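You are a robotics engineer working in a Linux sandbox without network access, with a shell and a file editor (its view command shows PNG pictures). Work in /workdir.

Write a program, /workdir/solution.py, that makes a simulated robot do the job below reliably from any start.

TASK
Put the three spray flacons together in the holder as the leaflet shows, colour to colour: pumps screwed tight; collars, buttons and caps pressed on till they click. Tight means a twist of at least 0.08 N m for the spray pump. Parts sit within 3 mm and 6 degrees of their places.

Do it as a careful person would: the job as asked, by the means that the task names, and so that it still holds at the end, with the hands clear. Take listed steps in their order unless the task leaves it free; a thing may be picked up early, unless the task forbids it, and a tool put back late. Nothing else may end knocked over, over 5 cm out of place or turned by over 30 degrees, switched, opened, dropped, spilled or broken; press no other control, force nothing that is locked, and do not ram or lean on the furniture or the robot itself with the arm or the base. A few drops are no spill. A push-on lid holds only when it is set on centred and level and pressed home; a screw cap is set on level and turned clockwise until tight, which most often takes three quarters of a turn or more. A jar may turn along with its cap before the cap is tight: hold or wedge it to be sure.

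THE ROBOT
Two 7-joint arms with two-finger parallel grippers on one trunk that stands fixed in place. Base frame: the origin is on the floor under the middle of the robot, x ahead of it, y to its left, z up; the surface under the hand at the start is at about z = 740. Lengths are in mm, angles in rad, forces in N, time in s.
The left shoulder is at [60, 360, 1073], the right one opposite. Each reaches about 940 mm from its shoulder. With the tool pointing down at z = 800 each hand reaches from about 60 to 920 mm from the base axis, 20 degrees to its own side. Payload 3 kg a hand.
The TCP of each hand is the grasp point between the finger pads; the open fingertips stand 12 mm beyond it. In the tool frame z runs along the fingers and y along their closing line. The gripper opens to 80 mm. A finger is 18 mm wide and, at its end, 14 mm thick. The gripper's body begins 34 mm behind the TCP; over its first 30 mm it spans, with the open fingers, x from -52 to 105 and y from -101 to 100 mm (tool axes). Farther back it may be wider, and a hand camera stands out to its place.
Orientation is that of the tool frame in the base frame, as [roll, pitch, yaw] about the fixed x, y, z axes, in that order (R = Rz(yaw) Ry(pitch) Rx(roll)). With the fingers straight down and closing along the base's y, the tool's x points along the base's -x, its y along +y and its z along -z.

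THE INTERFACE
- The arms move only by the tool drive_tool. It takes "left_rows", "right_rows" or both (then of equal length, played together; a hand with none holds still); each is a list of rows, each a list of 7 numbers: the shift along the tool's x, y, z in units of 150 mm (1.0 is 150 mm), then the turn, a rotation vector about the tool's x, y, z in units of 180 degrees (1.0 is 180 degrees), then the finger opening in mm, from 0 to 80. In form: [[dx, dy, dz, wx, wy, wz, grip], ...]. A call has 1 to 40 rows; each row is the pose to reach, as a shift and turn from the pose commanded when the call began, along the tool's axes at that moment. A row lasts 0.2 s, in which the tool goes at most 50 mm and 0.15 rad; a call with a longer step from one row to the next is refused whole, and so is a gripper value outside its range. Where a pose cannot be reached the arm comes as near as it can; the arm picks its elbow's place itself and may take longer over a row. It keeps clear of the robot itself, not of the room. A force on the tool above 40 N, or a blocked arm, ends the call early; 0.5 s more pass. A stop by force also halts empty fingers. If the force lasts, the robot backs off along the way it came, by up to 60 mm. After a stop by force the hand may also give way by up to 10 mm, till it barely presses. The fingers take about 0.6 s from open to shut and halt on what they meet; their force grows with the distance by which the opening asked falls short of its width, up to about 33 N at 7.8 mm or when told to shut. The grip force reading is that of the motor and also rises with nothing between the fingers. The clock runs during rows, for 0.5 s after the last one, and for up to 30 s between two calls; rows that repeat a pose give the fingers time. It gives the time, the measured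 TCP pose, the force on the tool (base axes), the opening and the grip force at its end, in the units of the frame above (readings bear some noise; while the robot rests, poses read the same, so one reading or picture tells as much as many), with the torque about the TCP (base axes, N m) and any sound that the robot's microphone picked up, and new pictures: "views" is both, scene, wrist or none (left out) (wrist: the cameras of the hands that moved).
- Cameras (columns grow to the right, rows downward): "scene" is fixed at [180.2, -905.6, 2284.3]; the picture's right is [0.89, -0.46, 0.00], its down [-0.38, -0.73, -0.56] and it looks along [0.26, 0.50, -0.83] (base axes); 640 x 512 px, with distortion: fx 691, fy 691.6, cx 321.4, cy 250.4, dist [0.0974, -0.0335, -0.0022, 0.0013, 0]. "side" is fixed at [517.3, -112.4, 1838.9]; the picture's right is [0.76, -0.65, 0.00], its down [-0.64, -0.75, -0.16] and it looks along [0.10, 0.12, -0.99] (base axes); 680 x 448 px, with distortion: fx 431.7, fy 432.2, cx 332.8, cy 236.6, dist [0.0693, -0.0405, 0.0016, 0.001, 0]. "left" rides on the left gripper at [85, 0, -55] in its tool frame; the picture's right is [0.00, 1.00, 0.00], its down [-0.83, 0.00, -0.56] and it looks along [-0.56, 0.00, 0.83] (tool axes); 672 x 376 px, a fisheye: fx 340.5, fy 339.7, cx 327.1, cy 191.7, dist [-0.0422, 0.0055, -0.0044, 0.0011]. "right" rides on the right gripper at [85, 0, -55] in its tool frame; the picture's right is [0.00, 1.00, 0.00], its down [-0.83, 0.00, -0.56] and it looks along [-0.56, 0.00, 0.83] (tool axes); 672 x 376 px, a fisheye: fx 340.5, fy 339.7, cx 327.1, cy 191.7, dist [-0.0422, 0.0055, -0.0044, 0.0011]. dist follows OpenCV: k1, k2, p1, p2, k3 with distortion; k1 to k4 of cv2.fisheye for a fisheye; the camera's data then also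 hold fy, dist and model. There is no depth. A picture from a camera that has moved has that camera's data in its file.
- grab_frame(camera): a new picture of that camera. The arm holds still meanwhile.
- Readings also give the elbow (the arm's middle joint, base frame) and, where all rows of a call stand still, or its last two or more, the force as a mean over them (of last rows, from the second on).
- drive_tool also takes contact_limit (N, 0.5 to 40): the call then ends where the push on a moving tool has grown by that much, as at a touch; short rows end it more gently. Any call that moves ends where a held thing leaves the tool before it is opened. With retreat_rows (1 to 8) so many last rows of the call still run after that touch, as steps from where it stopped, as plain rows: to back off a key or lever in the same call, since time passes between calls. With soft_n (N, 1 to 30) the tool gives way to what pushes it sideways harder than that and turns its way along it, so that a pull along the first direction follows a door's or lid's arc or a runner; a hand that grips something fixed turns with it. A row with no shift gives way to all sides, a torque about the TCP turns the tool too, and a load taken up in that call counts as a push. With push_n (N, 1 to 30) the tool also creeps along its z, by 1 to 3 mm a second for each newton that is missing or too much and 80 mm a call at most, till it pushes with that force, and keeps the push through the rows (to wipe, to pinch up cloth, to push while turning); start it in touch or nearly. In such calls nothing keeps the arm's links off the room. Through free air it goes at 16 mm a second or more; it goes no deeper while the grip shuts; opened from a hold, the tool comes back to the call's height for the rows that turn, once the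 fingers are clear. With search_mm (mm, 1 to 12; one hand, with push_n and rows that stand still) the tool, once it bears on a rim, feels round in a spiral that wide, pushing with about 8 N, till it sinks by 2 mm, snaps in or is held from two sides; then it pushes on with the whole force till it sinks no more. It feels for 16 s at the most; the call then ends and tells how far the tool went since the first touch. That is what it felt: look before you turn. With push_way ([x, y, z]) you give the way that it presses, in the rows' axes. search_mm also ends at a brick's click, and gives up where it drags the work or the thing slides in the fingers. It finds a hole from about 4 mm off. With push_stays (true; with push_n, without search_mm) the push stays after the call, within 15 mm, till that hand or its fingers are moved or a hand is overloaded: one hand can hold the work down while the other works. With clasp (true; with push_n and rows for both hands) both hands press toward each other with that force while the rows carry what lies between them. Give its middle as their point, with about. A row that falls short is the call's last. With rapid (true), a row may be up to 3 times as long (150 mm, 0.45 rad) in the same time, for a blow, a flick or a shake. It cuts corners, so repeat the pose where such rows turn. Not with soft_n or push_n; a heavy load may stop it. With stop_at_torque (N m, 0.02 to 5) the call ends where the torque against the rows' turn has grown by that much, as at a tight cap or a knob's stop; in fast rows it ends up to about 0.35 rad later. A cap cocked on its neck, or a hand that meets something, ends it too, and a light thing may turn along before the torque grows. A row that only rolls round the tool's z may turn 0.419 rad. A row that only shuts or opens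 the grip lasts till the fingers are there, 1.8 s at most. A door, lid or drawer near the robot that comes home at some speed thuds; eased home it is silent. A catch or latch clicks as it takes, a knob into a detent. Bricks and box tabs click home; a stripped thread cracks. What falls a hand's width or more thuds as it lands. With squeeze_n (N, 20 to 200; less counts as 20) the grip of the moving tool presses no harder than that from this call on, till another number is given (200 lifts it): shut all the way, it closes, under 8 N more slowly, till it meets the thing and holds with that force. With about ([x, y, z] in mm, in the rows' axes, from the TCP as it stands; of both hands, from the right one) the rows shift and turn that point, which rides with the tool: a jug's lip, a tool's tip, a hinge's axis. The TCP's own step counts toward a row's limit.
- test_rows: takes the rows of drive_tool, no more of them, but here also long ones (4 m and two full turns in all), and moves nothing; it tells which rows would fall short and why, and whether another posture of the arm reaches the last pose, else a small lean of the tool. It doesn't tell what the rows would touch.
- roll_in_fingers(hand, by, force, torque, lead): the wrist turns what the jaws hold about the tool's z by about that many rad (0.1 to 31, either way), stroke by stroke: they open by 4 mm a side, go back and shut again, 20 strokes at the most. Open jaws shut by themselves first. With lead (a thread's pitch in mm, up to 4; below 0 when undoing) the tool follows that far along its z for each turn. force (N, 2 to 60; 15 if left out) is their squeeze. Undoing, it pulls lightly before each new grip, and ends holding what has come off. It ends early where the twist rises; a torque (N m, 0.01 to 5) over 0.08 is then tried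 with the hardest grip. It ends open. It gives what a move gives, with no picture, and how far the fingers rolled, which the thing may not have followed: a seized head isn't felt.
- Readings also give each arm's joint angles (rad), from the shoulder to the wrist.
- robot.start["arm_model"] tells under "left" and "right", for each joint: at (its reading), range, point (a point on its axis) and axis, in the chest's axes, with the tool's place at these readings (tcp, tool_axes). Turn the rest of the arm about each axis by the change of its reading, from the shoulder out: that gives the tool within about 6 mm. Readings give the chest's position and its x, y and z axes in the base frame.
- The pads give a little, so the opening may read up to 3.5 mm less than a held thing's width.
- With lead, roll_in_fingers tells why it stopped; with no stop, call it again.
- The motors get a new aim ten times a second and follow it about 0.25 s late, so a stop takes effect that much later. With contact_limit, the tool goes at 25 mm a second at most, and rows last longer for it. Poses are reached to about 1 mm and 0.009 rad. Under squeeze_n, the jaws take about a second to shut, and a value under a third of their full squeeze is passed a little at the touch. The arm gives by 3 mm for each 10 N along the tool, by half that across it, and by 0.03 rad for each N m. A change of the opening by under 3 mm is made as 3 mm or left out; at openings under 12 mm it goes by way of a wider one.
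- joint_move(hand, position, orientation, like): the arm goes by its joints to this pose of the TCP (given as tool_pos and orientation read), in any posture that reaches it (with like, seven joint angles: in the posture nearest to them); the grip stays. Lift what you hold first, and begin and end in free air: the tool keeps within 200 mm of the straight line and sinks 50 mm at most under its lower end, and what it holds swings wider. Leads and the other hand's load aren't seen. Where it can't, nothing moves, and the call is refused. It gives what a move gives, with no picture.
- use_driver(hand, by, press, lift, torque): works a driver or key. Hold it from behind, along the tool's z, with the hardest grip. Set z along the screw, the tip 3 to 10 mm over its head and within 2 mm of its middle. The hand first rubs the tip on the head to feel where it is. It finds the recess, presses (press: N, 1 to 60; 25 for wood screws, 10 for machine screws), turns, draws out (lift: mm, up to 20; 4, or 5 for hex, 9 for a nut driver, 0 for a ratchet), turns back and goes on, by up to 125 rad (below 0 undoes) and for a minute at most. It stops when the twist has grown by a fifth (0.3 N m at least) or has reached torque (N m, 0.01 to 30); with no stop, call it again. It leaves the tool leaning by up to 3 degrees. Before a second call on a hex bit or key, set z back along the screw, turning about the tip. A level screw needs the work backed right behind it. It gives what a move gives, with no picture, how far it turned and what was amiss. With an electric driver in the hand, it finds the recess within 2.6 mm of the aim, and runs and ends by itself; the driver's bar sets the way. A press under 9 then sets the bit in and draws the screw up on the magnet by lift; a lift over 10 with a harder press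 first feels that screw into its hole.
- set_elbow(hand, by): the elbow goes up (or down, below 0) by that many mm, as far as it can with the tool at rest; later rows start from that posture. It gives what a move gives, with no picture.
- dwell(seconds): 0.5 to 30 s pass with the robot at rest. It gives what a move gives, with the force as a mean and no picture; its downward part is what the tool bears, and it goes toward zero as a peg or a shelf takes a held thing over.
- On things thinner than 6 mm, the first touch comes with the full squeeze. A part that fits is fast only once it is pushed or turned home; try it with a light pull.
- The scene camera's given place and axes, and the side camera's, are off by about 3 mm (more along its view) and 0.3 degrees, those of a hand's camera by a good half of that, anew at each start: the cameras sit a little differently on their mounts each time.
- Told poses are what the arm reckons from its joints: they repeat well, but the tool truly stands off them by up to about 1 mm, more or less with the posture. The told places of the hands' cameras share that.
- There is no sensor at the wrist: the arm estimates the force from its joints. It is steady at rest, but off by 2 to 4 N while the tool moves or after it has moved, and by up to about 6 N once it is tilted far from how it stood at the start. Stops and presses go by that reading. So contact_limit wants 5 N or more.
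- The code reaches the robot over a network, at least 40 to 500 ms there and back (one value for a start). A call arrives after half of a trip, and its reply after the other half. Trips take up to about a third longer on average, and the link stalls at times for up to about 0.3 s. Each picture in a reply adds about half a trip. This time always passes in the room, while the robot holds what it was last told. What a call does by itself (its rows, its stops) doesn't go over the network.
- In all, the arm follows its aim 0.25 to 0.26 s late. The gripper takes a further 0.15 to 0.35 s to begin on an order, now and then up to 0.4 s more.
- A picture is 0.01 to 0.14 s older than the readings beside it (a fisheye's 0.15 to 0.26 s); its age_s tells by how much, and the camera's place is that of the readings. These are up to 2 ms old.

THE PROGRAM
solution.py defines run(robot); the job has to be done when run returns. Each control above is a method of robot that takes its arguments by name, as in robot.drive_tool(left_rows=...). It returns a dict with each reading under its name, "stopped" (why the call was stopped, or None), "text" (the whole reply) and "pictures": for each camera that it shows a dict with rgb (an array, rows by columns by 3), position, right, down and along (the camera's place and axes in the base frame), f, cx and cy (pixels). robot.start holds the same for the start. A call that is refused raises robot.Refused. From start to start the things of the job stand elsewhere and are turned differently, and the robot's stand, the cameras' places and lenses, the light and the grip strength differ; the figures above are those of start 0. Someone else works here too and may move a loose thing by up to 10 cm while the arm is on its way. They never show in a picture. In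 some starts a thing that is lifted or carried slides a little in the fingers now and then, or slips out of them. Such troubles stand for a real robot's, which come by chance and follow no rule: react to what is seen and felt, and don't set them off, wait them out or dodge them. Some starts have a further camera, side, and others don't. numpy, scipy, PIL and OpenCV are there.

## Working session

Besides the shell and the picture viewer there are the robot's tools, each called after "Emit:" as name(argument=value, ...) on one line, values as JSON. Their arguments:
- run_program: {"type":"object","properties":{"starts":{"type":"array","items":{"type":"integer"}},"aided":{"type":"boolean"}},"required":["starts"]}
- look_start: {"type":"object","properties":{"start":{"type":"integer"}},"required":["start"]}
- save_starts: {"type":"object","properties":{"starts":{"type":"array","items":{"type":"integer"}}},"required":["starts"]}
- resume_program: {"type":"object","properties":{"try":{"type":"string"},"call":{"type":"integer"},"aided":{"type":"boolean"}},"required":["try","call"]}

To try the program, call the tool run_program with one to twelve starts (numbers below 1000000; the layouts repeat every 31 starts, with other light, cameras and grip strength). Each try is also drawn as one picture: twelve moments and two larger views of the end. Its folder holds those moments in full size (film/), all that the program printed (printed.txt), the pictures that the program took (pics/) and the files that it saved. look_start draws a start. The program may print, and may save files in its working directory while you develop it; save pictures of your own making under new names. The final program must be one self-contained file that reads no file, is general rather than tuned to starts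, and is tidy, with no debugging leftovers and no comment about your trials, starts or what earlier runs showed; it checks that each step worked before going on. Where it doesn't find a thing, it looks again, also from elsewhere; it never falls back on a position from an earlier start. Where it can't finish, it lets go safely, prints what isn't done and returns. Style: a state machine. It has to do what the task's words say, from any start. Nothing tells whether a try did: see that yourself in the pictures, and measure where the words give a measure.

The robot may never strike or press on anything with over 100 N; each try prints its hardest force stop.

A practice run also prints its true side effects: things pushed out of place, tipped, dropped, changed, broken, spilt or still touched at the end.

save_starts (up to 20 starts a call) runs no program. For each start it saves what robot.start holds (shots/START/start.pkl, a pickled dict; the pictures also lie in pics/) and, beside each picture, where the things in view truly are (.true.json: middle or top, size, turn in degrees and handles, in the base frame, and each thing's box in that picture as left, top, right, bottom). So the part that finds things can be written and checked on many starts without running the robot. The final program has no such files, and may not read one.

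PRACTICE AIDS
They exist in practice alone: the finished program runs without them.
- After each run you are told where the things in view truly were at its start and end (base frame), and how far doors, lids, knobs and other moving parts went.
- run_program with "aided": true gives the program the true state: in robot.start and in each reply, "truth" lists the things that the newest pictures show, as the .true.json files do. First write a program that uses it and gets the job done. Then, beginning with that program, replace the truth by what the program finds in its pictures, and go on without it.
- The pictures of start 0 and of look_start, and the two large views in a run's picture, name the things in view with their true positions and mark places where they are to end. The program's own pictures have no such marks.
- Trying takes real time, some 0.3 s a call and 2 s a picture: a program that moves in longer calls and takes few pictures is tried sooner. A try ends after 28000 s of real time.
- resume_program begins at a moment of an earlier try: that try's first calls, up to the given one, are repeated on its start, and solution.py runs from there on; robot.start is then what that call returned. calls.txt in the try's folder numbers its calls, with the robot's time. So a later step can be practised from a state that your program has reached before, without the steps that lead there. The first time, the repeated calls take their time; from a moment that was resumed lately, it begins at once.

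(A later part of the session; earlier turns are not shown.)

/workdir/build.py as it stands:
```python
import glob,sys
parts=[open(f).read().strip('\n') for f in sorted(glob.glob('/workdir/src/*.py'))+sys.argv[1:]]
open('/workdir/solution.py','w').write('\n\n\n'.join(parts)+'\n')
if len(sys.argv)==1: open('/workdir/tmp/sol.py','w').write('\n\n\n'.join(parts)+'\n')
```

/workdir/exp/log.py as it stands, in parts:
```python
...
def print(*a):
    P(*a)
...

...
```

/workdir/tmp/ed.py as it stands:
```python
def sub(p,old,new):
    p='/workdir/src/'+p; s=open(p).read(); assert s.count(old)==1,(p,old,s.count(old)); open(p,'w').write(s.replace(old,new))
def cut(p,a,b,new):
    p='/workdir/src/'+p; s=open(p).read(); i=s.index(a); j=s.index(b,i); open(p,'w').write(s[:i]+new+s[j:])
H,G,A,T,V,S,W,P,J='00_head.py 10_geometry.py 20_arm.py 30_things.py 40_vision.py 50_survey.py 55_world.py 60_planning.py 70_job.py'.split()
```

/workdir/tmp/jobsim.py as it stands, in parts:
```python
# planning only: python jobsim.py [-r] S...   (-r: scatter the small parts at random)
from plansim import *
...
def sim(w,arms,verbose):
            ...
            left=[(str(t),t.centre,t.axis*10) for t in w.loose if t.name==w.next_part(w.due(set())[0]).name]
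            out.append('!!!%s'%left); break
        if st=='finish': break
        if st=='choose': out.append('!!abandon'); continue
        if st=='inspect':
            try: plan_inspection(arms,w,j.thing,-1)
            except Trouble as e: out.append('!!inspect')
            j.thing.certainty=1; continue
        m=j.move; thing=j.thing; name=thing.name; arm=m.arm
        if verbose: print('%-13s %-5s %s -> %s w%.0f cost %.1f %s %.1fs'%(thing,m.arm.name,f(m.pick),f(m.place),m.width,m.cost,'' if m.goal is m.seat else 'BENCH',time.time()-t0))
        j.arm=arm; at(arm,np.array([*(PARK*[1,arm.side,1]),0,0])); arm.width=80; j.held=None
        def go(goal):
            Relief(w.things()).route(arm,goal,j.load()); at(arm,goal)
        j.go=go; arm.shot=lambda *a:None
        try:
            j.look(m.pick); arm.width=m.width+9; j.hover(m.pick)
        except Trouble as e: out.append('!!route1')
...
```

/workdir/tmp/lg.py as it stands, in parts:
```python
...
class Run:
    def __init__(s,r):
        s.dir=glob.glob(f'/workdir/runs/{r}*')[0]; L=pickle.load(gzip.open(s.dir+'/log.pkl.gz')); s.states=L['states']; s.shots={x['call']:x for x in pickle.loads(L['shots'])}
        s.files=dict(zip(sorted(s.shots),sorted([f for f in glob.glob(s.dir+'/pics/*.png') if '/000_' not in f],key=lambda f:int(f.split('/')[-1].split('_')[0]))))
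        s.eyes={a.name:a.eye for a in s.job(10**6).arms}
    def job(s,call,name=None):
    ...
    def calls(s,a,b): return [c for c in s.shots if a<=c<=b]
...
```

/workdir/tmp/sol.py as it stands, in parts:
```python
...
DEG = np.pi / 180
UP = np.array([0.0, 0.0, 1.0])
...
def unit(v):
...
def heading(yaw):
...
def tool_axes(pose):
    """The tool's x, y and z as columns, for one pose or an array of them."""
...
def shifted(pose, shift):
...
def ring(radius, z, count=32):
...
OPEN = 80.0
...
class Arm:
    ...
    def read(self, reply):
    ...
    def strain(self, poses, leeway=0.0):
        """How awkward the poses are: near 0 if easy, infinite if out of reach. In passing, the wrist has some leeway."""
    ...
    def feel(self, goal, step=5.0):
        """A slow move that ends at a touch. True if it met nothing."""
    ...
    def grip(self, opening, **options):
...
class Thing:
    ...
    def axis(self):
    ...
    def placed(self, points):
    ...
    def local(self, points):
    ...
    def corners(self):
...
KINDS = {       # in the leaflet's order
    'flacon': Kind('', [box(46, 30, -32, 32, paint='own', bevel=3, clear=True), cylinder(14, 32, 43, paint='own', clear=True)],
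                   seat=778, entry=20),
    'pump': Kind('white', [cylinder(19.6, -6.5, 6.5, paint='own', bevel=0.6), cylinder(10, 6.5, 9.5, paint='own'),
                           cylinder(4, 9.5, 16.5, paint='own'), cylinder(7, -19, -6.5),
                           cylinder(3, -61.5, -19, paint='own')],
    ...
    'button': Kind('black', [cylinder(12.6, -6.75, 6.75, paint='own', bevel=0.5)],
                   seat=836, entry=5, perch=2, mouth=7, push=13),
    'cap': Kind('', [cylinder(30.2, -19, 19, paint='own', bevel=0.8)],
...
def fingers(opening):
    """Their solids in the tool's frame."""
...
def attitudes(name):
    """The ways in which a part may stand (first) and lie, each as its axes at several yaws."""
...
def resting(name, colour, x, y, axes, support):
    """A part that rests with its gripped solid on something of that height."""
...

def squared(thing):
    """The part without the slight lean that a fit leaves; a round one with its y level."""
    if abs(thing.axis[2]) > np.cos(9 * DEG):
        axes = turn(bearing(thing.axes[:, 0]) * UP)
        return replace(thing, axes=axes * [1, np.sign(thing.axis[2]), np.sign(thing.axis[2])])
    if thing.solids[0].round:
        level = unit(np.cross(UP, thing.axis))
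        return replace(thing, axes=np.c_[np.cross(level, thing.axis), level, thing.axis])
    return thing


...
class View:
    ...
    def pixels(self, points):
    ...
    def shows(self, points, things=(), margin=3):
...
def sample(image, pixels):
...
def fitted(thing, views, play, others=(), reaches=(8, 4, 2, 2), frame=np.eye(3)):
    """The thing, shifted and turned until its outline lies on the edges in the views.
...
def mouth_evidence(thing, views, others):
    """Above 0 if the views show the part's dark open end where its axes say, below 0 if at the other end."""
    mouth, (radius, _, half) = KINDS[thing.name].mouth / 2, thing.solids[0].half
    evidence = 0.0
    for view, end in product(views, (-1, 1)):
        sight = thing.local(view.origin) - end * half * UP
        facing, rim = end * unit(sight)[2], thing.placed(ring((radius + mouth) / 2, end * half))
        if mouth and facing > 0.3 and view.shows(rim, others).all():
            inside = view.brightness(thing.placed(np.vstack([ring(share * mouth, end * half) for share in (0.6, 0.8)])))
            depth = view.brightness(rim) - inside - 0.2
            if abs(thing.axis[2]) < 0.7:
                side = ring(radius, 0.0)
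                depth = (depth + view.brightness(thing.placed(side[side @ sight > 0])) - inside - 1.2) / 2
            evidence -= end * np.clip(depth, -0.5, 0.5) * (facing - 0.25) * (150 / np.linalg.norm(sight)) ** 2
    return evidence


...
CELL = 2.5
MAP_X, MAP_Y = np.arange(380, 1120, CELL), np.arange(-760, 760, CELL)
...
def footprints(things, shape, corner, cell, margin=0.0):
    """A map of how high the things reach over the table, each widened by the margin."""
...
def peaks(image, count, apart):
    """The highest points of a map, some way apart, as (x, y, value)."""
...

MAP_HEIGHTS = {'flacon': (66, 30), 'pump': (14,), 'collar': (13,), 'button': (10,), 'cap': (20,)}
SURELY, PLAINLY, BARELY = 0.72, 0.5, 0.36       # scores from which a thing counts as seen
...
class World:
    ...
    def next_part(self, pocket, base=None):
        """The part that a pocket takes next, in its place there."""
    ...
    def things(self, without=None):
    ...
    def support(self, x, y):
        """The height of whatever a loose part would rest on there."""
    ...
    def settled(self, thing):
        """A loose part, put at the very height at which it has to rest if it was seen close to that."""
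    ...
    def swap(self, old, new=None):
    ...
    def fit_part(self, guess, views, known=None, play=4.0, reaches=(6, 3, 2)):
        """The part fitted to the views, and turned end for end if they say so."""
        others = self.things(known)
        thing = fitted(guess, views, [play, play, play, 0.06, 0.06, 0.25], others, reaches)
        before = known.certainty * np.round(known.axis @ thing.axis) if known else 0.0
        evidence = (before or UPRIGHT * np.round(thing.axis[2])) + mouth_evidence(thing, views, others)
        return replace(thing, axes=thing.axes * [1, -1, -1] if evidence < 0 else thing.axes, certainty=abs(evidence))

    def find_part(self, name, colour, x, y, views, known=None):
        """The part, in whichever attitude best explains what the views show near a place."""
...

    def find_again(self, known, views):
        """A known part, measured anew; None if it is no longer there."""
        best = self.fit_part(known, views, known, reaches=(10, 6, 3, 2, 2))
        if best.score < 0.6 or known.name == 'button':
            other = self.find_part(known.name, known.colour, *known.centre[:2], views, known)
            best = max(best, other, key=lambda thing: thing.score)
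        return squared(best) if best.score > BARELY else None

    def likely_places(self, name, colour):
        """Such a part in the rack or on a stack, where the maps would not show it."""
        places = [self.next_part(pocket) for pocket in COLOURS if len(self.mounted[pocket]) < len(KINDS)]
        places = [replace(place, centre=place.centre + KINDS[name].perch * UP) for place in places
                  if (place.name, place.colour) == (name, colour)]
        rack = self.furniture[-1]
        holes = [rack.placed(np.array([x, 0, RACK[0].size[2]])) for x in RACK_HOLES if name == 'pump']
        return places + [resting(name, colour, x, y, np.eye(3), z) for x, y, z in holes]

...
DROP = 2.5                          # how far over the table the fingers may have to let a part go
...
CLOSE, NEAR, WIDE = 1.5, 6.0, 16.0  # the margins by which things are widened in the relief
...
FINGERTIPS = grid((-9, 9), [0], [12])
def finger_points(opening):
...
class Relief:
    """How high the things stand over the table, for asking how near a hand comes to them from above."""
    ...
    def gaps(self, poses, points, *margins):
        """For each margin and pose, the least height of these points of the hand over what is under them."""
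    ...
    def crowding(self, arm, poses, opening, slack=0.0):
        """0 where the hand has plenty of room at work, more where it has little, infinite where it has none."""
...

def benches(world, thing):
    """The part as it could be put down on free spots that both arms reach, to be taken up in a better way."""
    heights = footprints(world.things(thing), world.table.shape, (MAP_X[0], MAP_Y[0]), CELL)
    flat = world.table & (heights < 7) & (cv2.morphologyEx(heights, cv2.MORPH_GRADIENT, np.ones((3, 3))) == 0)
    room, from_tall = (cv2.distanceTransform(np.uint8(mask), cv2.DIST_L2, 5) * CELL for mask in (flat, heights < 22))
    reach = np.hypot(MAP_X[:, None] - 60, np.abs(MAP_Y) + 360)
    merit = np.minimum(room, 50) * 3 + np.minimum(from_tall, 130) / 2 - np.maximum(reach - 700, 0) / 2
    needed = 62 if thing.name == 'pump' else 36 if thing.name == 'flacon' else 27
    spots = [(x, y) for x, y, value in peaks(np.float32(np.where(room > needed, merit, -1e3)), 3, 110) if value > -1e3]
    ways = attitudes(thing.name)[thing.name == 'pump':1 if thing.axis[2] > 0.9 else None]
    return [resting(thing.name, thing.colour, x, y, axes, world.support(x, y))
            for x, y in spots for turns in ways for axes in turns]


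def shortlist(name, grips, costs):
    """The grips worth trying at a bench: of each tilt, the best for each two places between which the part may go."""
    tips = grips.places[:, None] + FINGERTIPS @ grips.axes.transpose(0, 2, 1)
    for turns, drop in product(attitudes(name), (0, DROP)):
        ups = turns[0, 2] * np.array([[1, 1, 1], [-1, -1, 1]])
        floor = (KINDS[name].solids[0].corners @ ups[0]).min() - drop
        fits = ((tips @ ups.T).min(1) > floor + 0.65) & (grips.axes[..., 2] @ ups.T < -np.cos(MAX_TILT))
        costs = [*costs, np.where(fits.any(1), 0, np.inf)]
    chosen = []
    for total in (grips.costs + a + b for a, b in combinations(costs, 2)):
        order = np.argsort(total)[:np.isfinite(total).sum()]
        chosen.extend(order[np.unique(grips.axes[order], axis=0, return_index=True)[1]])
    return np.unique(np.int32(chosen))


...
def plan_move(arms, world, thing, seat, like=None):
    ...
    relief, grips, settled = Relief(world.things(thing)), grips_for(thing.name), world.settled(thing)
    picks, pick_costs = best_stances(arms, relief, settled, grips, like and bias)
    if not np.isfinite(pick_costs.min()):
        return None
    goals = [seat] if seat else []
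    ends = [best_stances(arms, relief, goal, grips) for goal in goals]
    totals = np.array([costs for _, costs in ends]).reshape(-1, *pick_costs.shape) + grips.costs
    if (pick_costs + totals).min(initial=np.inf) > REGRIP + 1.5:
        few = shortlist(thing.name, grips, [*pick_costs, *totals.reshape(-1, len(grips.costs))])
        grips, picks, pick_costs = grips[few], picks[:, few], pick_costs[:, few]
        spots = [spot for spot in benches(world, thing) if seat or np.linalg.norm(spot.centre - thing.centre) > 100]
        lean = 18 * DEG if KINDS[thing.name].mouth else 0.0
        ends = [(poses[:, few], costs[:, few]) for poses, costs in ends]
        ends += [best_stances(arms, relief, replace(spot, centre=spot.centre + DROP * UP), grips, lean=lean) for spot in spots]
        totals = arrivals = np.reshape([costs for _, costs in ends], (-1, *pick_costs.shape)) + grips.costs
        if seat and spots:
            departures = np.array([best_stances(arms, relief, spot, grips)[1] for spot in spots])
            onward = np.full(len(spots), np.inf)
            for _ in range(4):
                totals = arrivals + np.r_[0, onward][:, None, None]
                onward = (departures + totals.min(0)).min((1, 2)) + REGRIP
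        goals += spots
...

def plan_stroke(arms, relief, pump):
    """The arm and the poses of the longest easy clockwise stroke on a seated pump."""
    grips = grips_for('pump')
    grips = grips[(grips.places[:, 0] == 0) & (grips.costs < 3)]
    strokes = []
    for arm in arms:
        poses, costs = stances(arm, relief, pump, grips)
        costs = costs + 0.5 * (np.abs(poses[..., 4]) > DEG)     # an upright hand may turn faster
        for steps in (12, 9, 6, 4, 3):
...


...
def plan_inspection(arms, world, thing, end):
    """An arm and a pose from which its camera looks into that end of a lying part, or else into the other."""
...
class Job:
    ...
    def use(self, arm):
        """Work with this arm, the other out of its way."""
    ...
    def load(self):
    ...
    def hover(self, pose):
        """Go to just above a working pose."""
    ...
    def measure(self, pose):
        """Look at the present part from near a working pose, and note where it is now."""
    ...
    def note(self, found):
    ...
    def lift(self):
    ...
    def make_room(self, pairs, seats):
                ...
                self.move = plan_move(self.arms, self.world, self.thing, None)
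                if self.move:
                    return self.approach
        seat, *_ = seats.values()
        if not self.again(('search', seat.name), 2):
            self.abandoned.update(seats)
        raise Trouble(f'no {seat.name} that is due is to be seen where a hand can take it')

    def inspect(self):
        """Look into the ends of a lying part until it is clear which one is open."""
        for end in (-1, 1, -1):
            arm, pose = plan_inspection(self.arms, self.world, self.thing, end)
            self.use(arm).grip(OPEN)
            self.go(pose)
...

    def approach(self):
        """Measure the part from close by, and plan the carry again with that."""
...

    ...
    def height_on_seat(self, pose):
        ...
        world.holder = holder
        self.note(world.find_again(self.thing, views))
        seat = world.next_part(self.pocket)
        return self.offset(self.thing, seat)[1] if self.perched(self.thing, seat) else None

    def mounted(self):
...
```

View /workdir/tmp/o.png

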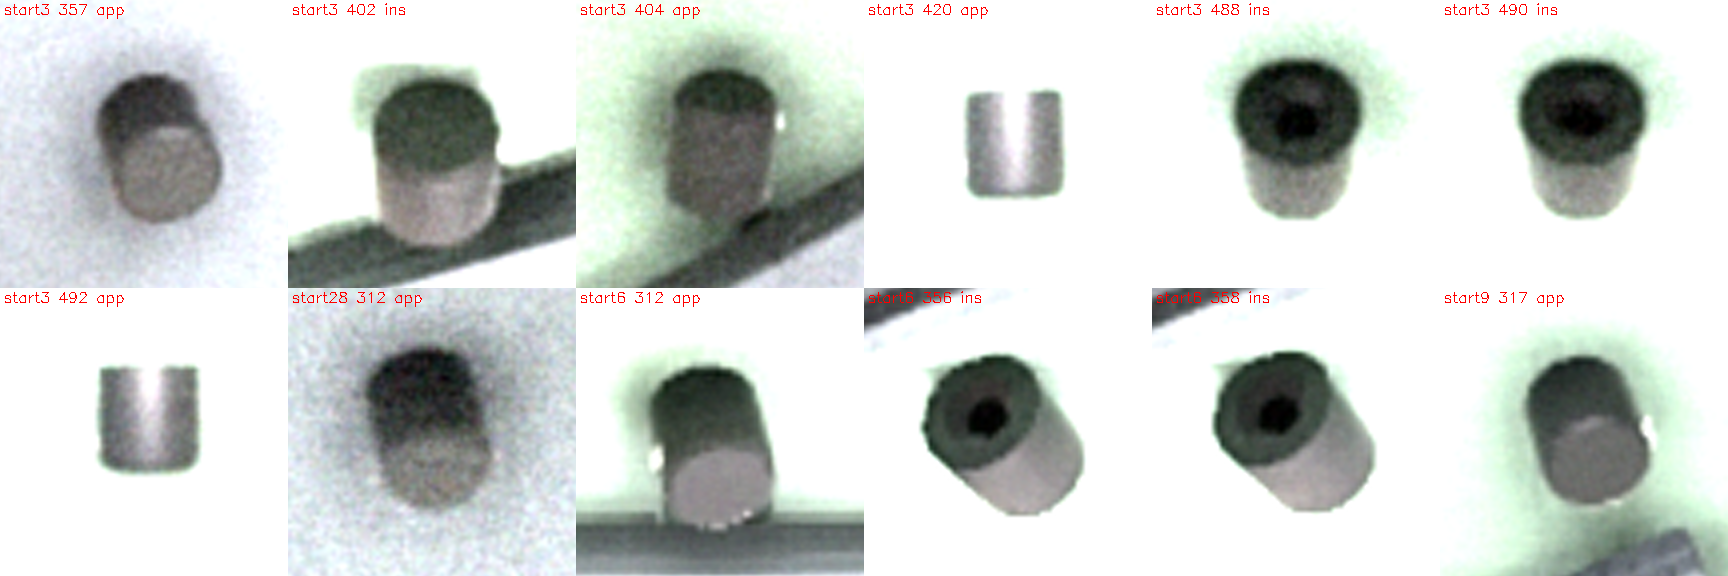

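```bash
cd /workdir/tmp && cat > q15.py <<'EOF'
# mouth evidence per close view, for the attitude that the part turned out to have
from lg import *
import sol
from collections import defaultdict
def evidence(thing, views, others, mouth, pct):
    (radius, _, half) = thing.solids[0].half; mouth/=2; out=[]
    br=lambda view,points,p=50: np.log(np.percentile(sample(view.rgb, view.pixels(points)[None]).sum(-1),p) + 10)
    for view, end in product(views, (-1, 1)):
        sight = thing.local(view.origin) - end * half * UP
        facing, rim = end * unit(sight)[2], thing.placed(ring((radius + mouth) / 2, end * half))
        if facing > 0.3 and view.shows(rim, others).all():
            inside = br(view,thing.placed(np.vstack([ring(share * mouth, end * half) for share in (0.6, 0.8)])),pct)
            depth = br(view,rim) - inside - 0.2
            if abs(thing.axis[2]) < 0.7:
                side = ring(radius, 0.0)
                depth = (depth + br(view,thing.placed(side[side @ sight > 0])) - inside - 1.2) / 2
            out.append((end,depth))
    return out
S=defaultdict(list)
for d in sorted(glob.glob('/workdir/runs/02[02]*')):
    r=Run(d.split('/')[-1]+'/../'+d.split('/')[-1])
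    for (c,st,_),(c2,st2,_) in zip(r.states,r.states[1:]):
        if st not in('inspect','approach') or st2=='recover': continue
        j=r.job(c2,st2); t=j.thing
        if t is None or not KINDS[t.name].mouth: continue
        views=[r.view(k) for k in r.calls(c+1,c2)]
        for k,(m,p) in enumerate(((KINDS[t.name].mouth,50),(5 if t.name=='button' else KINDS[t.name].mouth,30),(4 if t.name=='button' else KINDS[t.name].mouth,25))):
            for end,depth in evidence(t,views,j.world.things(t),m,p): S[t.name,'up' if abs(t.axis[2])>.7 else 'lying',end,k].append(depth)
for k,v in sorted(S.items()): print(k,len(v),np.sort(v) if len(v)<14 else np.percentile(v,[0,5,25,50,75,95,100]))
EOF
sed -i "s|s.dir=glob.glob(f'/workdir/runs/{r}\*')\[0\]|s.dir=sorted(glob.glob(f'/workdir/runs/{r}*'))[0]|" lg.py; sed -i "s|Run(d.split('/')\[-1\]+'/../'+d.split('/')\[-1\])|Run(d.split('/')[-1])|" q15.py; python q15.py
```

```text
('button', 'lying', -1, 0) 5 [-0.01 -0.01  0.01  0.03  0.16]
('button', 'lying', -1, 1) 5 [0.53 0.6  0.7  0.91 0.92]
('button', 'lying', -1, 2) 5 [0.71 0.77 0.95 1.05 1.16]
('button', 'lying', 1, 0) 3 [-0.36 -0.32 -0.3 ]
('button', 'lying', 1, 1) 3 [-0.36 -0.29 -0.28]
('button', 'lying', 1, 2) 3 [-0.35 -0.28 -0.27]
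('button', 'up', 1, 0) 83 [-0.29 -0.28 -0.25 -0.23 -0.21 -0.19 -0.18]
('button', 'up', 1, 1) 83 [-0.24 -0.23 -0.21 -0.19 -0.18 -0.16 -0.12]
('button', 'up', 1, 2) 83 [-0.23 -0.21 -0.19 -0.18 -0.17 -0.14 -0.09]
('cap', 'lying', -1, 0) 31 [0.12 0.15 0.22 0.35 0.45 0.57 0.69]
('cap', 'lying', -1, 1) 31 [0.17 0.33 0.38 0.47 0.58 0.74 0.8 ]
('cap', 'lying', -1, 2) 31 [0.21 0.37 0.43 0.53 0.61 0.79 0.82]
('cap', 'lying', 1, 0) 35 [-0.55 -0.48 -0.38 -0.28 -0.25 -0.18 -0.13]
('cap', 'lying', 1, 1) 35 [-0.51 -0.43 -0.33 -0.24 -0.2  -0.15 -0.06]
('cap', 'lying', 1, 2) 35 [-0.5  -0.41 -0.31 -0.23 -0.19 -0.14 -0.04]
('cap', 'up', 1, 0) 2 [-0.24 -0.13]
('cap', 'up', 1, 1) 2 [-0.22 -0.11]
('cap', 'up', 1, 2) 2 [-0.22 -0.11]
('collar', 'up', -1, 0) 4 [0.28 0.53 0.7  0.73]
('collar', 'up', -1, 1) 4 [0.42 0.58 0.85 0.9 ]
('collar', 'up', -1, 2) 4 [0.43 0.59 0.87 0.94]
('collar', 'up', 1, 0) 86 [-0.37 -0.25 -0.19 -0.17 -0.14 -0.09 -0.01]
('collar', 'up', 1, 1) 86 [-0.26 -0.19 -0.17 -0.14 -0.11 -0.03  0.33]
('collar', 'up', 1, 2) 86 [-0.24 -0.18 -0.16 -0.13 -0.09 -0.    0.35]
```

```bash
cd /workdir/tmp && sed -i "s/(5 if t.name=='button' else KINDS\[t.name\].mouth,30),(4 if t.name=='button' else KINDS\[t.name\].mouth,25)/(4,50),(3.4,50)/; s/if t is None or not KINDS\[t.name\].mouth/if t is None or t.name!='button'/" q15.py && python q15.py
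cat > e5.py <<'EOF'
from ed import *
sub(T,"mouth=7,","mouth=3.5,")
sub(W,"""        thing = fitted(guess, views, [play, play, play, 0.06, 0.06, 0.25], others, reaches)
        before =""","""        thing = fitted(guess, views, [play, play, play, 0.06, 0.06, 0.25], others, reaches)
        if not KINDS[thing.name].mouth:
            other = thing if thing.axis[2] > 0.7 else fitted(end_for_end(thing), views, [1, 1, 1, 0.15, 0.15, 0.06], others)
            return max(thing, other, key=lambda thing: thing.score)
        before =""")
sub(W,"return replace(thing, axes=thing.axes * [1, -1, -1] if evidence < 0 else thing.axes, certainty=abs(evidence))",
"return replace(end_for_end(thing) if evidence < 0 else thing, certainty=abs(evidence))")
sub(T,"def squared(thing):",'''def end_for_end(thing):
    return replace(thing, axes=thing.axes * [1, -1, -1])


def squared(thing):''')
cut(W,"    def find_again(","    def likely_places(",'''    def find_again(self, known, views, *guesses):
        """A known part, measured anew where it was and where it may have gone; None if it is not there."""
        best = max((self.fit_part(guess, views, known, reaches=(10, 6, 3, 2, 2)) for guess in (known, *guesses)),
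                   key=lambda thing: thing.score)
        if best.score < 0.6 or known.name == 'button':
            other = self.find_part(known.name, known.colour, *known.centre[:2], views, known)
            best = max(best, other, key=lambda thing: thing.score)
        return squared(best) if best.score > BARELY else None

''')
sub(W,"'pump': (14,)","'pump': (14, 76)")
sub(J,"""        self.note(world.find_again(self.thing, views))
        seat = world.next_part(self.pocket)
""","""        seat = world.next_part(self.pocket)
        self.note(world.find_again(self.thing, views, seat))
""")
sub(V,"    mouth, (radius, _, half) = KINDS[thing.name].mouth / 2, thing.solids[0].half\n","    mouth, (radius, _, half) = KINDS[thing.name].mouth / 2, thing.solids[0].half\n")
sub(V,"if mouth and facing > 0.3","if facing > 0.3")
sub(J,"""        for end in (-1, 1, -1):
            arm, pose = plan_inspection(self.arms, self.world, self.thing, end)
""","""        for end in (-self.thing.axis, self.thing.axis, -self.thing.axis):
            arm, pose = plan_inspection(self.arms, self.world, self.thing, np.sign(end @ self.thing.axis))
""")
cut(P,"def benches(","def shortlist(",'''def openness(world, thing):
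    """Maps of how good each spot is for a part to be taken from, and of how far flat ground reaches round it."""
    heights = footprints(world.things(thing), world.table.shape, (MAP_X[0], MAP_Y[0]), CELL)
    flat = world.table & (heights < 7) & (cv2.morphologyEx(heights, cv2.MORPH_GRADIENT, np.ones((3, 3))) == 0)
    room, from_tall = (cv2.distanceTransform(np.uint8(mask), cv2.DIST_L2, 5) * CELL for mask in (flat, heights < 22))
    reach = np.hypot(MAP_X[:, None] - 60, np.abs(MAP_Y) + 360)
    return np.minimum(room, 50) + np.minimum(from_tall, 130) - np.maximum(reach - 700, 0) / 5, room


def benches(world, thing):
    """The part as it could be put down on free spots that both arms reach, to be taken up in a better way."""
    merit, room = openness(world, thing)
    needed = 62 if thing.name == 'pump' else 36 if thing.name == 'flacon' else 27
    spots = [(x, y) for x, y, value in peaks(np.float32(np.where(room > needed, merit, -1e3)), 3, 110) if value > -1e3]
    ways = attitudes(thing.name)[thing.name == 'pump':1 if thing.axis[2] > 0.9 else None]
    ways += [ways[0] * [1, -1, -1]] * int(thing.axis[2] < -0.9)
    return [resting(thing.name, thing.colour, x, y, axes, world.support(x, y))
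            for x, y in spots for turns in ways for axes in turns]


''')
sub(P,"""def shortlist(name, grips, costs):""","""def shortlist(spots, grips, costs):""")
sub(P,"""    for turns, drop in product(attitudes(name), (0, DROP)):
        ups = turns[0, 2] * np.array([[1, 1, 1], [-1, -1, 1]])
        floor = (KINDS[name].solids[0].corners @ ups[0]).min() - drop
""","""    for up, drop in product({tuple(spot.axes[2].round(3)) for spot in spots}, (0, DROP)):
        ups = up * np.array([[1, 1, 1], [-1, -1, 1]])
        floor = (spots[0].solids[0].corners @ ups[0]).min() - drop
""")
sub(P,"""        few = shortlist(thing.name, grips, [*pick_costs, *totals.reshape(-1, len(grips.costs))])
        grips, picks, pick_costs = grips[few], picks[:, few], pick_costs[:, few]
        spots = [spot for spot in benches(world, thing) if seat or np.linalg.norm(spot.centre - thing.centre) > 100]
""","""        spots = [spot for spot in benches(world, thing) if seat or np.linalg.norm(spot.centre - thing.centre) > 100]
        few = shortlist(spots, grips, [*pick_costs, *totals.reshape(-1, len(grips.costs))])
        grips, picks, pick_costs = grips[few], picks[:, few], pick_costs[:, few]
""")
sub(P,"def plan_stroke(",'''def plan_nudge(arms, world, thing):
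    """An arm and the two ends of a stroke with which its shut fingers shove a part into the open; or None."""
    thing, merit = world.settled(thing), openness(world, thing)[0]
    others, itself, body = Relief(world.things(thing)), Relief([thing]), thing.corners()
    marks, floor, strokes = np.arange(-75, 110, 5.0), body[:, 2].min(), []
    for way in np.arange(0, 360, 15) * DEG:
        line = marks[:, None] * heading(way)
        shifts = np.maximum(marks + 9 + thing.solids[0].half[1], 0)[:, None] * heading(way)
        x, y, _ = (body + shifts[:, None]).T
        passes = np.all(others.heights(CLOSE, x, y) < floor + 5, axis=0) | (marks < -5)
        rows, columns = np.int32(((thing.centre + shifts)[:, :2] - (MAP_X[0], MAP_Y[0])) / CELL).T
        gains = merit[rows, columns] - merit[rows[0], columns[0]] - marks / 5
        for arm, quarter, tilt in product(arms, range(4), np.arange(-40, 21, 20) * DEG):
            pose = np.r_[thing.centre[:2], min(thing.centre[2] - 3, floor + 7), way + quarter * 90 * DEG, tilt]
            tips = FINGERTIPS @ tool_axes(pose).T
            poses = shifted(pose, line - tips[tips[:, 2].argmin()] if tilt else line + 12 * UP)
            first = (itself.gaps(poses, finger_points(0), CLOSE)[0] < 0).argmax() - 2
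            costs = (arm.strain(poses) + others.crowding(arm, poses, 0) + np.where(passes, 0, np.inf))[first:]
            values = gains[first:] - 10 * np.maximum.accumulate(costs) + marks[first] - abs(tilt) / (2 * DEG)
            if first >= 0 and gains[first + values.argmax()] > 15 and np.isfinite(values.max()):
                strokes.append((values.max(), arm, poses[first], poses[first + values.argmax()]))
    return max(strokes, key=lambda stroke: stroke[0])[1:] if strokes else None


def plan_stroke(''')
sub(J,"""                if self.move:
                    return self.approach
        seat, *_""","""                if self.move:
                    return self.approach
        for self.pocket, self.thing in pairs:
            if plan_nudge(self.arms, self.world, self.thing):
                return self.nudge
        seat, *_""")
sub(J,"    def approach(self):",'''    def nudge(self):
        """Shove a part that no grip can take into the open, with shut fingers."""
        arm, start, _ = plan_nudge(self.arms, self.world, self.thing)
        self.use(arm).grip(OPEN)
        self.measure(start)
        if stroke := plan_nudge([arm], self.world, self.thing):
            _, start, end = stroke
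            arm.grip(0)
            self.hover(start)
            if arm.feel(start):
                arm.feel(end, step=3)
            self.lift()
        return self.survey

    def approach(self):''')
EOF
python e5.py && cd .. && python build.py && cd tmp && python - <<'EOF'
s=open('jobsim.py').read()
s=s.replace("        m=j.move; thing","""        if st=='nudge':
            arm,a,b=plan_nudge(arms,w,j.thing); t=j.thing; way=unit(b[:3]-a[:3]); c=t.centre+way*max((b[:3]-t.centre)@way+9+t.solids[0].half[1],0)
            if verbose: print('nudge',t,t.centre,t.axis*10,arm.name,f(a),f(b),'%.1fs'%(time.time()-t0))
            out.append('%sNUDGE%.0f'%(t.name[:2],np.linalg.norm(c-t.centre))); w.swap(t,replace(resting(t.name,t.colour,*c[:2],t.axes,w.support(*c[:2])),certainty=1)); continue
        m=j.move; thing""")
open('jobsim.py','w').write(s)
EOF
cat > q16.py <<'EOF'
from jobsim import *
arms,w,t,seat=pickle.load(open('case6.pkl','rb')); t.certainty=1
print(sim(w,arms,True))
EOF
export OMP_NUM_THREADS=1 OPENBLAS_NUM_THREADS=1; (python q16.py > p1.txt 2>&1;  timeout 400 python jobsim.py -r 100 101 102 103 >> p1.txt 2>&1 & timeout 500 python jobsim.py -r $(seq 104 108) > p2.txt 2>&1; wait); cat p1.txt p2.txt
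```

```text
('button', 'lying', -1, 0) 5 [-0.01 -0.01  0.01  0.03  0.16]
('button', 'lying', -1, 1) 5 [0.01 0.05 0.13 0.13 0.19]
('button', 'lying', -1, 2) 5 [0.05 0.09 0.18 0.22 0.23]
('button', 'lying', 1, 0) 3 [-0.36 -0.32 -0.3 ]
('button', 'lying', 1, 1) 3 [-0.44 -0.34 -0.32]
('button', 'lying', 1, 2) 3 [-0.45 -0.35 -0.32]
('button', 'up', 1, 0) 83 [-0.29 -0.28 -0.25 -0.23 -0.21 -0.19 -0.18]
('button', 'up', 1, 1) 83 [-0.25 -0.23 -0.22 -0.2  -0.19 -0.18 -0.12]
('button', 'up', 1, 2) 83 [-0.24 -0.23 -0.21 -0.2  -0.19 -0.18 -0.13]
["!!![('black button', array([ 835., -174.,  747.]), array([ 2., 10., -0.]))]"]
100 flL3 flL3 !!![('green flacon', array([651., 290., 761.]), array([  1., -10.,   0.]))] 6s
101 flL0 flL0 flL0 puL0 (l180,0) !!![('white pump', array([721., 500., 757.]), array([-0., 10., -2.])), ('white pump', array([719., 404., 757.]), array([ 7.,  7., -2.]))] 11s
102 flL0 flL0 flL0 puL0 (l180,0) !!![('white pump', array([860., 630., 751.]), array([-5.,  9., -2.])), ('white pump', array([732., 438., 757.]), array([ 9., -4., -2.]))] 11s
103 flL1 flL0 flL0 puL0 (l135,12) puL0 (l180,0) !!![('white pump', array([780., 393., 757.]), array([-2., 10., -2.]))] 5s
104 flL0 flL0 flL0 puL0 (l180,0) puL0 (l180,0) puL0 (l180,0) coR3 coR1 coR22> coR13> coL4 buR2 buR1 buR11 caR4 caR9> caL3 caR0 24s
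105 flL0 flL2 flL2 !!![('white pump', array([889., 479., 751.]), array([-6.,  8., -2.])), ('white pump', array([771., 305., 757.]), array([ 6., -8., -2.])), ('white pump', array([849., 196., 751.]), array([-10.,   0.,  -2.]))] 20s
106 flL1 flL10> flL6 flL0 puL0 (r180,0) puL0 (l180,0) !!![('white pump', array([827., 218., 757.]), array([ 7., -7., -2.]))] 7s
107 flR1 flL0 flL2 puL2 (r90,24) puL0 (r180,0) puL0 (r180,0) coR2 coL10> coL4 coR14> coL5 buR1 buR6 !!![('black button', array([ 734., -362.,  753.]), array([ -0.,  -0., -10.]))] 19s
108 flL2 flL0 flL0 puL1 (l90,24) puL0 (l180,0) puL0 (l180,0) coL1 coR1 coL9> coR4 buL12> buL7 buR14> buL7 buR14> buR7 caR11> caL3 caR0 caR0 27s
```

```bash
cd /workdir; ls; wc -l src/*.py
```

```text
build.py
exp
pics
runs
shots
solution.py
src
start0
tmp
   22 src/00_head.py
   61 src/10_geometry.py
  158 src/20_arm.py
  154 src/30_things.py
  249 src/40_vision.py
  107 src/50_survey.py
  155 src/55_world.py
  344 src/60_planning.py
  407 src/70_job.py
 1657 total
```

```bash
cd /workdir; cat src/00_head.py src/10_geometry.py src/20_arm.py
```

```text
"""Put three spray flacons together in their holder, in the leaflet's order.

Lengths are in mm and angles in rad. A tool pose is (x, y, z, yaw, tilt): the
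jaws always close along a level line, yaw is the way the hand camera looks, and
a positive tilt lowers the camera's side of the hand.
"""
from collections import Counter
from dataclasses import dataclass, replace
from functools import cache
from itertools import combinations, product

import cv2
import numpy as np
from scipy.spatial.transform import Rotation

DEG = np.pi / 180
UP = np.array([0.0, 0.0, 1.0])
TABLE = 740.0


class Trouble(Exception):
    """A step did not go as planned; the job looks again and goes on from there."""
# ---------------------------------------------------------------- geometry

def unit(v):
    return v / (np.linalg.norm(v, axis=-1, keepdims=True) + 1e-12)


def dot(a, b):
    return np.sum(a * b, axis=-1)


def wrap(angle, period=2 * np.pi):
    return (angle + period / 2) % period - period / 2


def heading(yaw):
    return np.stack([np.cos(yaw), np.sin(yaw), np.zeros_like(yaw, dtype=float)], -1)


def bearing(v):
    return np.arctan2(v[..., 1], v[..., 0])


def turn(rotvec):
    return Rotation.from_rotvec(rotvec).as_matrix()


def tool_axes(pose):
    """The tool's x, y and z as columns, for one pose or an array of them."""
    ahead, tilt = heading(pose[..., 3]), pose[..., 4:5]
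    return np.stack([-ahead * np.cos(tilt) - UP * np.sin(tilt),
                     np.cross(UP, ahead),
                     ahead * np.sin(tilt) - UP * np.cos(tilt)], -1)


def tool_pose(place, axes):
    """The pose that comes nearest to a tool frame, for one frame or an array of them."""
    yaw = bearing(axes[..., 1]) - np.pi / 2
    tilt = np.arctan2(dot(axes[..., 2], heading(yaw)), -axes[..., 2, 2])
    return np.concatenate([place, np.stack([yaw, tilt], -1)], -1)


def shifted(pose, shift):
    return pose + shift @ np.eye(3, 5)


def between(a, b, step=10.0, angle=4 * DEG):
    """Poses from a to b, both included."""
    n = max(np.linalg.norm(b[:3] - a[:3]) / step, np.abs(b[3:] - a[3:]).max() / angle, 1)
    return np.linspace(a, b, int(np.ceil(n)) + 1)


def densely(waypoints):
    return np.vstack([waypoints[:1]] + [between(a, b)[1:] for a, b in zip(waypoints, waypoints[1:])])


def grid(xs, ys, zs):
    return np.stack(np.meshgrid(xs, ys, zs, indexing='ij'), -1).reshape(-1, 3).astype(float)


def ring(radius, z, count=32):
    return radius * heading(np.arange(count) * 2 * np.pi / count) + z * UP
# ---------------------------------------------------------------- arms

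UPPER_ARM, FOREARM, FOREARM_BEND = 326.6, 392.8, 12.1 * DEG
WRIST_OFFSET, TOOL_LENGTH = 88.0, 207.0
MAX_STRETCH, EASY_STRETCH = 718.0, 706.0    # shoulder to wrist
ROLL_MIDDLE, ROLL_PLAY = 45 * DEG, 156 * DEG
GIVE_UP, GIVE_OUT = 0.75, 0.11      # mm by which an outstretched arm yields to each newton from below
CAMERA = np.array([85.0, 0.0, -55.0])
OPEN = 80.0
TOUCH = 7.0                         # the force at which a feeling move ends
PARK, PARK_JOINTS = np.array([400.0, 490.0, 1060.0]), [-0.36, -0.45, 0.0, 2.55, 0.0, 1.05, -0.36]


class Arm:
    """One arm: what it can reach, and its moves."""

    def __init__(self, robot, name):
        self.robot, self.name = robot, name
        self.side = 1 if name == 'left' else -1
        self.shoulder = np.add(robot.start['chest position'], robot.start['arm_model'][name]['point'][1])
        self.opening, self.parked, self.eye = OPEN, False, None
        self.clicks = 0
        self.read(robot.start)

    def read(self, reply):
        name = self.name
        self.place = np.array(reply[name + '_tool_pos'], float)
        self.axes = Rotation.from_euler('xyz', reply[name + '_orientation']).as_matrix()
        self.force = np.array(reply[name + '_wrist_force'], float)
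        self.width = reply[name + '_grip_width']
        self.joints = np.array(reply[name + '_joint angles'], float)
        self.clicks += 'snap' in str(reply.get('heard'))
        self.stopped = reply['stopped']
        self.lag = np.zeros(3)      # how far the commanded place is taken to lie from the measured one

    @property
    def pose(self):
        return tool_pose(self.place, self.axes)

    def posture(self, poses):
        """The wrist's place, its bend and sway, and the hand's roll, with the elbow up."""
        axes = tool_axes(poses)
        along = axes[..., 2]
        flange = poses[..., :3] - TOOL_LENGTH * along - self.shoulder
        lead = heading(bearing(flange))
        for _ in range(4):
            wrist = flange - WRIST_OFFSET * lead
            span, out = np.linalg.norm(wrist, axis=-1), heading(bearing(wrist))
            inner = np.arccos(np.minimum((FOREARM ** 2 + span ** 2 - UPPER_ARM ** 2) / (2 * FOREARM * span), 1))
            pitch = (np.arcsin(wrist[..., 2] / span) - inner - FOREARM_BEND)[..., None]
            forearm = out * np.cos(pitch) + UP * np.sin(pitch)
            lead = unit(forearm - dot(forearm, along)[..., None] * along)
        sway = np.arctan2(dot(along, np.cross(UP, out)), dot(along, out * np.sin(pitch) - UP * np.cos(pitch)))
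        roll = np.arctan2(-dot(lead, axes[..., 1]), -dot(lead, axes[..., 0]))
        middle = -self.side * ROLL_MIDDLE
        return wrist + self.shoulder, np.arccos(dot(forearm, along)), sway, wrap(roll - middle) + middle

    def strain(self, poses, leeway=0.0):
        """How awkward the poses are: near 0 if easy, infinite if out of reach. In passing, the wrist has some leeway."""
        wrist, bend, sway, roll = self.posture(poses)
        span = np.linalg.norm(wrist - self.shoulder, axis=-1)
        roll = np.abs(roll + self.side * ROLL_MIDDLE)
        strain = (np.maximum(span - 675, 0) / 25) ** 2 + (np.maximum(0.6 - bend, 0) / 0.3) ** 2 \
            + (sway / (70 * DEG)) ** 2 + (np.maximum(roll - 70 * DEG, 0) / (90 * DEG)) ** 2
        fine = (span < MAX_STRETCH) & (bend > 0.22 - leeway) & (np.abs(sway) < 75 * DEG + leeway) & (roll < ROLL_PLAY + leeway)
        return np.where(fine, strain, np.inf)

    def drawn_in(self, poses, span=EASY_STRETCH):
        """The poses, moved toward the shoulder as far as is needed to reach them."""
        for _ in range(3):
            wrist = self.posture(poses)[0] - self.shoulder
            excess = np.maximum(np.linalg.norm(wrist, axis=-1, keepdims=True) - span, 0)
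            poses = shifted(poses, -excess * heading(bearing(wrist)))
        return poses

    def unwound(self, goal):
        """The goal with the yaw that the last joint can turn to from where it is."""
        now = self.pose
        swing = wrap(bearing(goal[:3] - self.shoulder) - bearing(now[:3] - self.shoulder))
        expected = now[3] + swing + self.posture(goal)[3] - self.side * self.joints[6]
        return np.r_[goal[:3], expected + wrap(goal[3] - expected), goal[4]]

    def drive(self, rows, **options):
        self.parked = False
        self.read(self.robot.drive_tool(**{self.name + '_rows': rows}, **options))

    def rows(self, poses):
        shifts = (poses[:, :3] - self.place - self.lag) @ self.axes / 150
        turns = Rotation.from_matrix(self.axes.T @ tool_axes(poses)).as_rotvec() / np.pi
        return np.c_[shifts, turns, np.full(len(poses), self.opening)].tolist()

    def follow(self, waypoints, step=42.0, **options):
        """Go through the waypoints, gently at both ends. True if nothing stopped the hand."""
        path = densely(np.vstack([self.pose, waypoints]))
        moves = np.diff(path, axis=0)
        effort = np.r_[0, np.cumsum(np.maximum(np.linalg.norm(moves[:, :3], axis=1) / step,
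                                               np.linalg.norm(moves[:, 3:], axis=1) / 0.13) + 1e-9)]
        easing = [0.3, 0.7] if effort[-1] > 0.4 else []
        strides = np.array(easing + [1.0] * max(int(np.ceil(effort[-1])) - 1, 1) + easing[::-1])
        marks = np.cumsum(strides) / strides.sum() * effort[-1]
        poses = np.stack([np.interp(marks, effort, column) for column in path.T], -1)
        for stretch in np.array_split(poses, int(np.ceil(len(poses) / 22))):
            self.drive(self.rows(np.vstack([stretch, stretch[-1]])), **options)
            if self.stopped:
                return False
            if self.miss(stretch[-1])[0] < 3:
                self.lag = (stretch[-1, :3] - self.place) / 2
        return True

    def miss(self, goal):
        return np.linalg.norm(goal[:3] - self.place), np.abs(wrap(goal[3:] - self.pose[3:])).max()

    def move(self, goal, step=42.0, **options):
        """A straight move. True if nothing stopped the hand."""
        yaw = self.pose[3]
        return self.follow([np.r_[goal[:3], yaw + wrap(goal[3] - yaw), goal[4]]], step, **options)

    def feel(self, goal, step=5.0):
        """A slow move that ends at a touch. True if it met nothing."""
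        return self.move(goal, step, contact_limit=TOUCH)

    def grip(self, opening, **options):
        if abs(opening - self.width) > 1 or opening != self.opening:
            self.opening, lag = float(opening), self.lag
            self.drive([[0.0] * 6 + [self.opening]], **options)
            self.lag = lag

    def spin(self, angle, opening, **options):
        """Turn about the vertical through the TCP, then open or shut the fingers. True if nothing stopped the hand."""
        tilt = self.pose[4] if abs(self.pose[4]) > 2 * DEG else 0.0
        rotvec = -angle / np.pi * np.array([np.sin(tilt), 0, np.cos(tilt)])
        steps = int(np.ceil(abs(angle) / (0.14 if tilt else 0.39)))
        rows = [[0.0] * 3 + (rotvec * min(k / steps, 1)).tolist() + [self.opening] for k in range(1, steps + 2)]
        self.opening = float(opening)
        self.drive(rows + [rows[-1][:6] + [self.opening]], **options)
        return not self.stopped

    def push(self, force, rows=10, **options):
        """Bear straight down with that force. That leaves the commanded place well below the measured one."""
        self.drive([[0.0] * 6 + [self.opening]] * rows, push_n=force, push_way=(-UP @ self.axes).tolist(), **options)
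        self.lag = -max(self.force[2], 0) * (GIVE_UP * UP + GIVE_OUT * heading(bearing(self.place - self.shoulder)))

    def rise(self, height):
        """Straight up, drawing in where the arm is too short for that."""
        if self.place[2] < height - 3:
            self.follow(self.drawn_in(between(self.pose, shifted(self.pose, (height - self.place[2]) * UP))[1:], MAX_STRETCH))

    def park(self):
        """Fold away high on the arm's own side, in a known posture."""
        if not self.parked:
            self.rise(PARK[2] - 60)
            self.read(self.robot.joint_move(hand=self.name, position=(PARK * [1, self.side, 1]).tolist(),
                                            orientation=[np.pi, 0.0, np.pi], like=PARK_JOINTS))
            self.parked = not self.stopped

    def shot(self, load=()):
        picture = self.robot.grab_frame(camera=self.name)['pictures'][self.name]
        return Shot(picture, self.place, self.axes, self.width, load)
```

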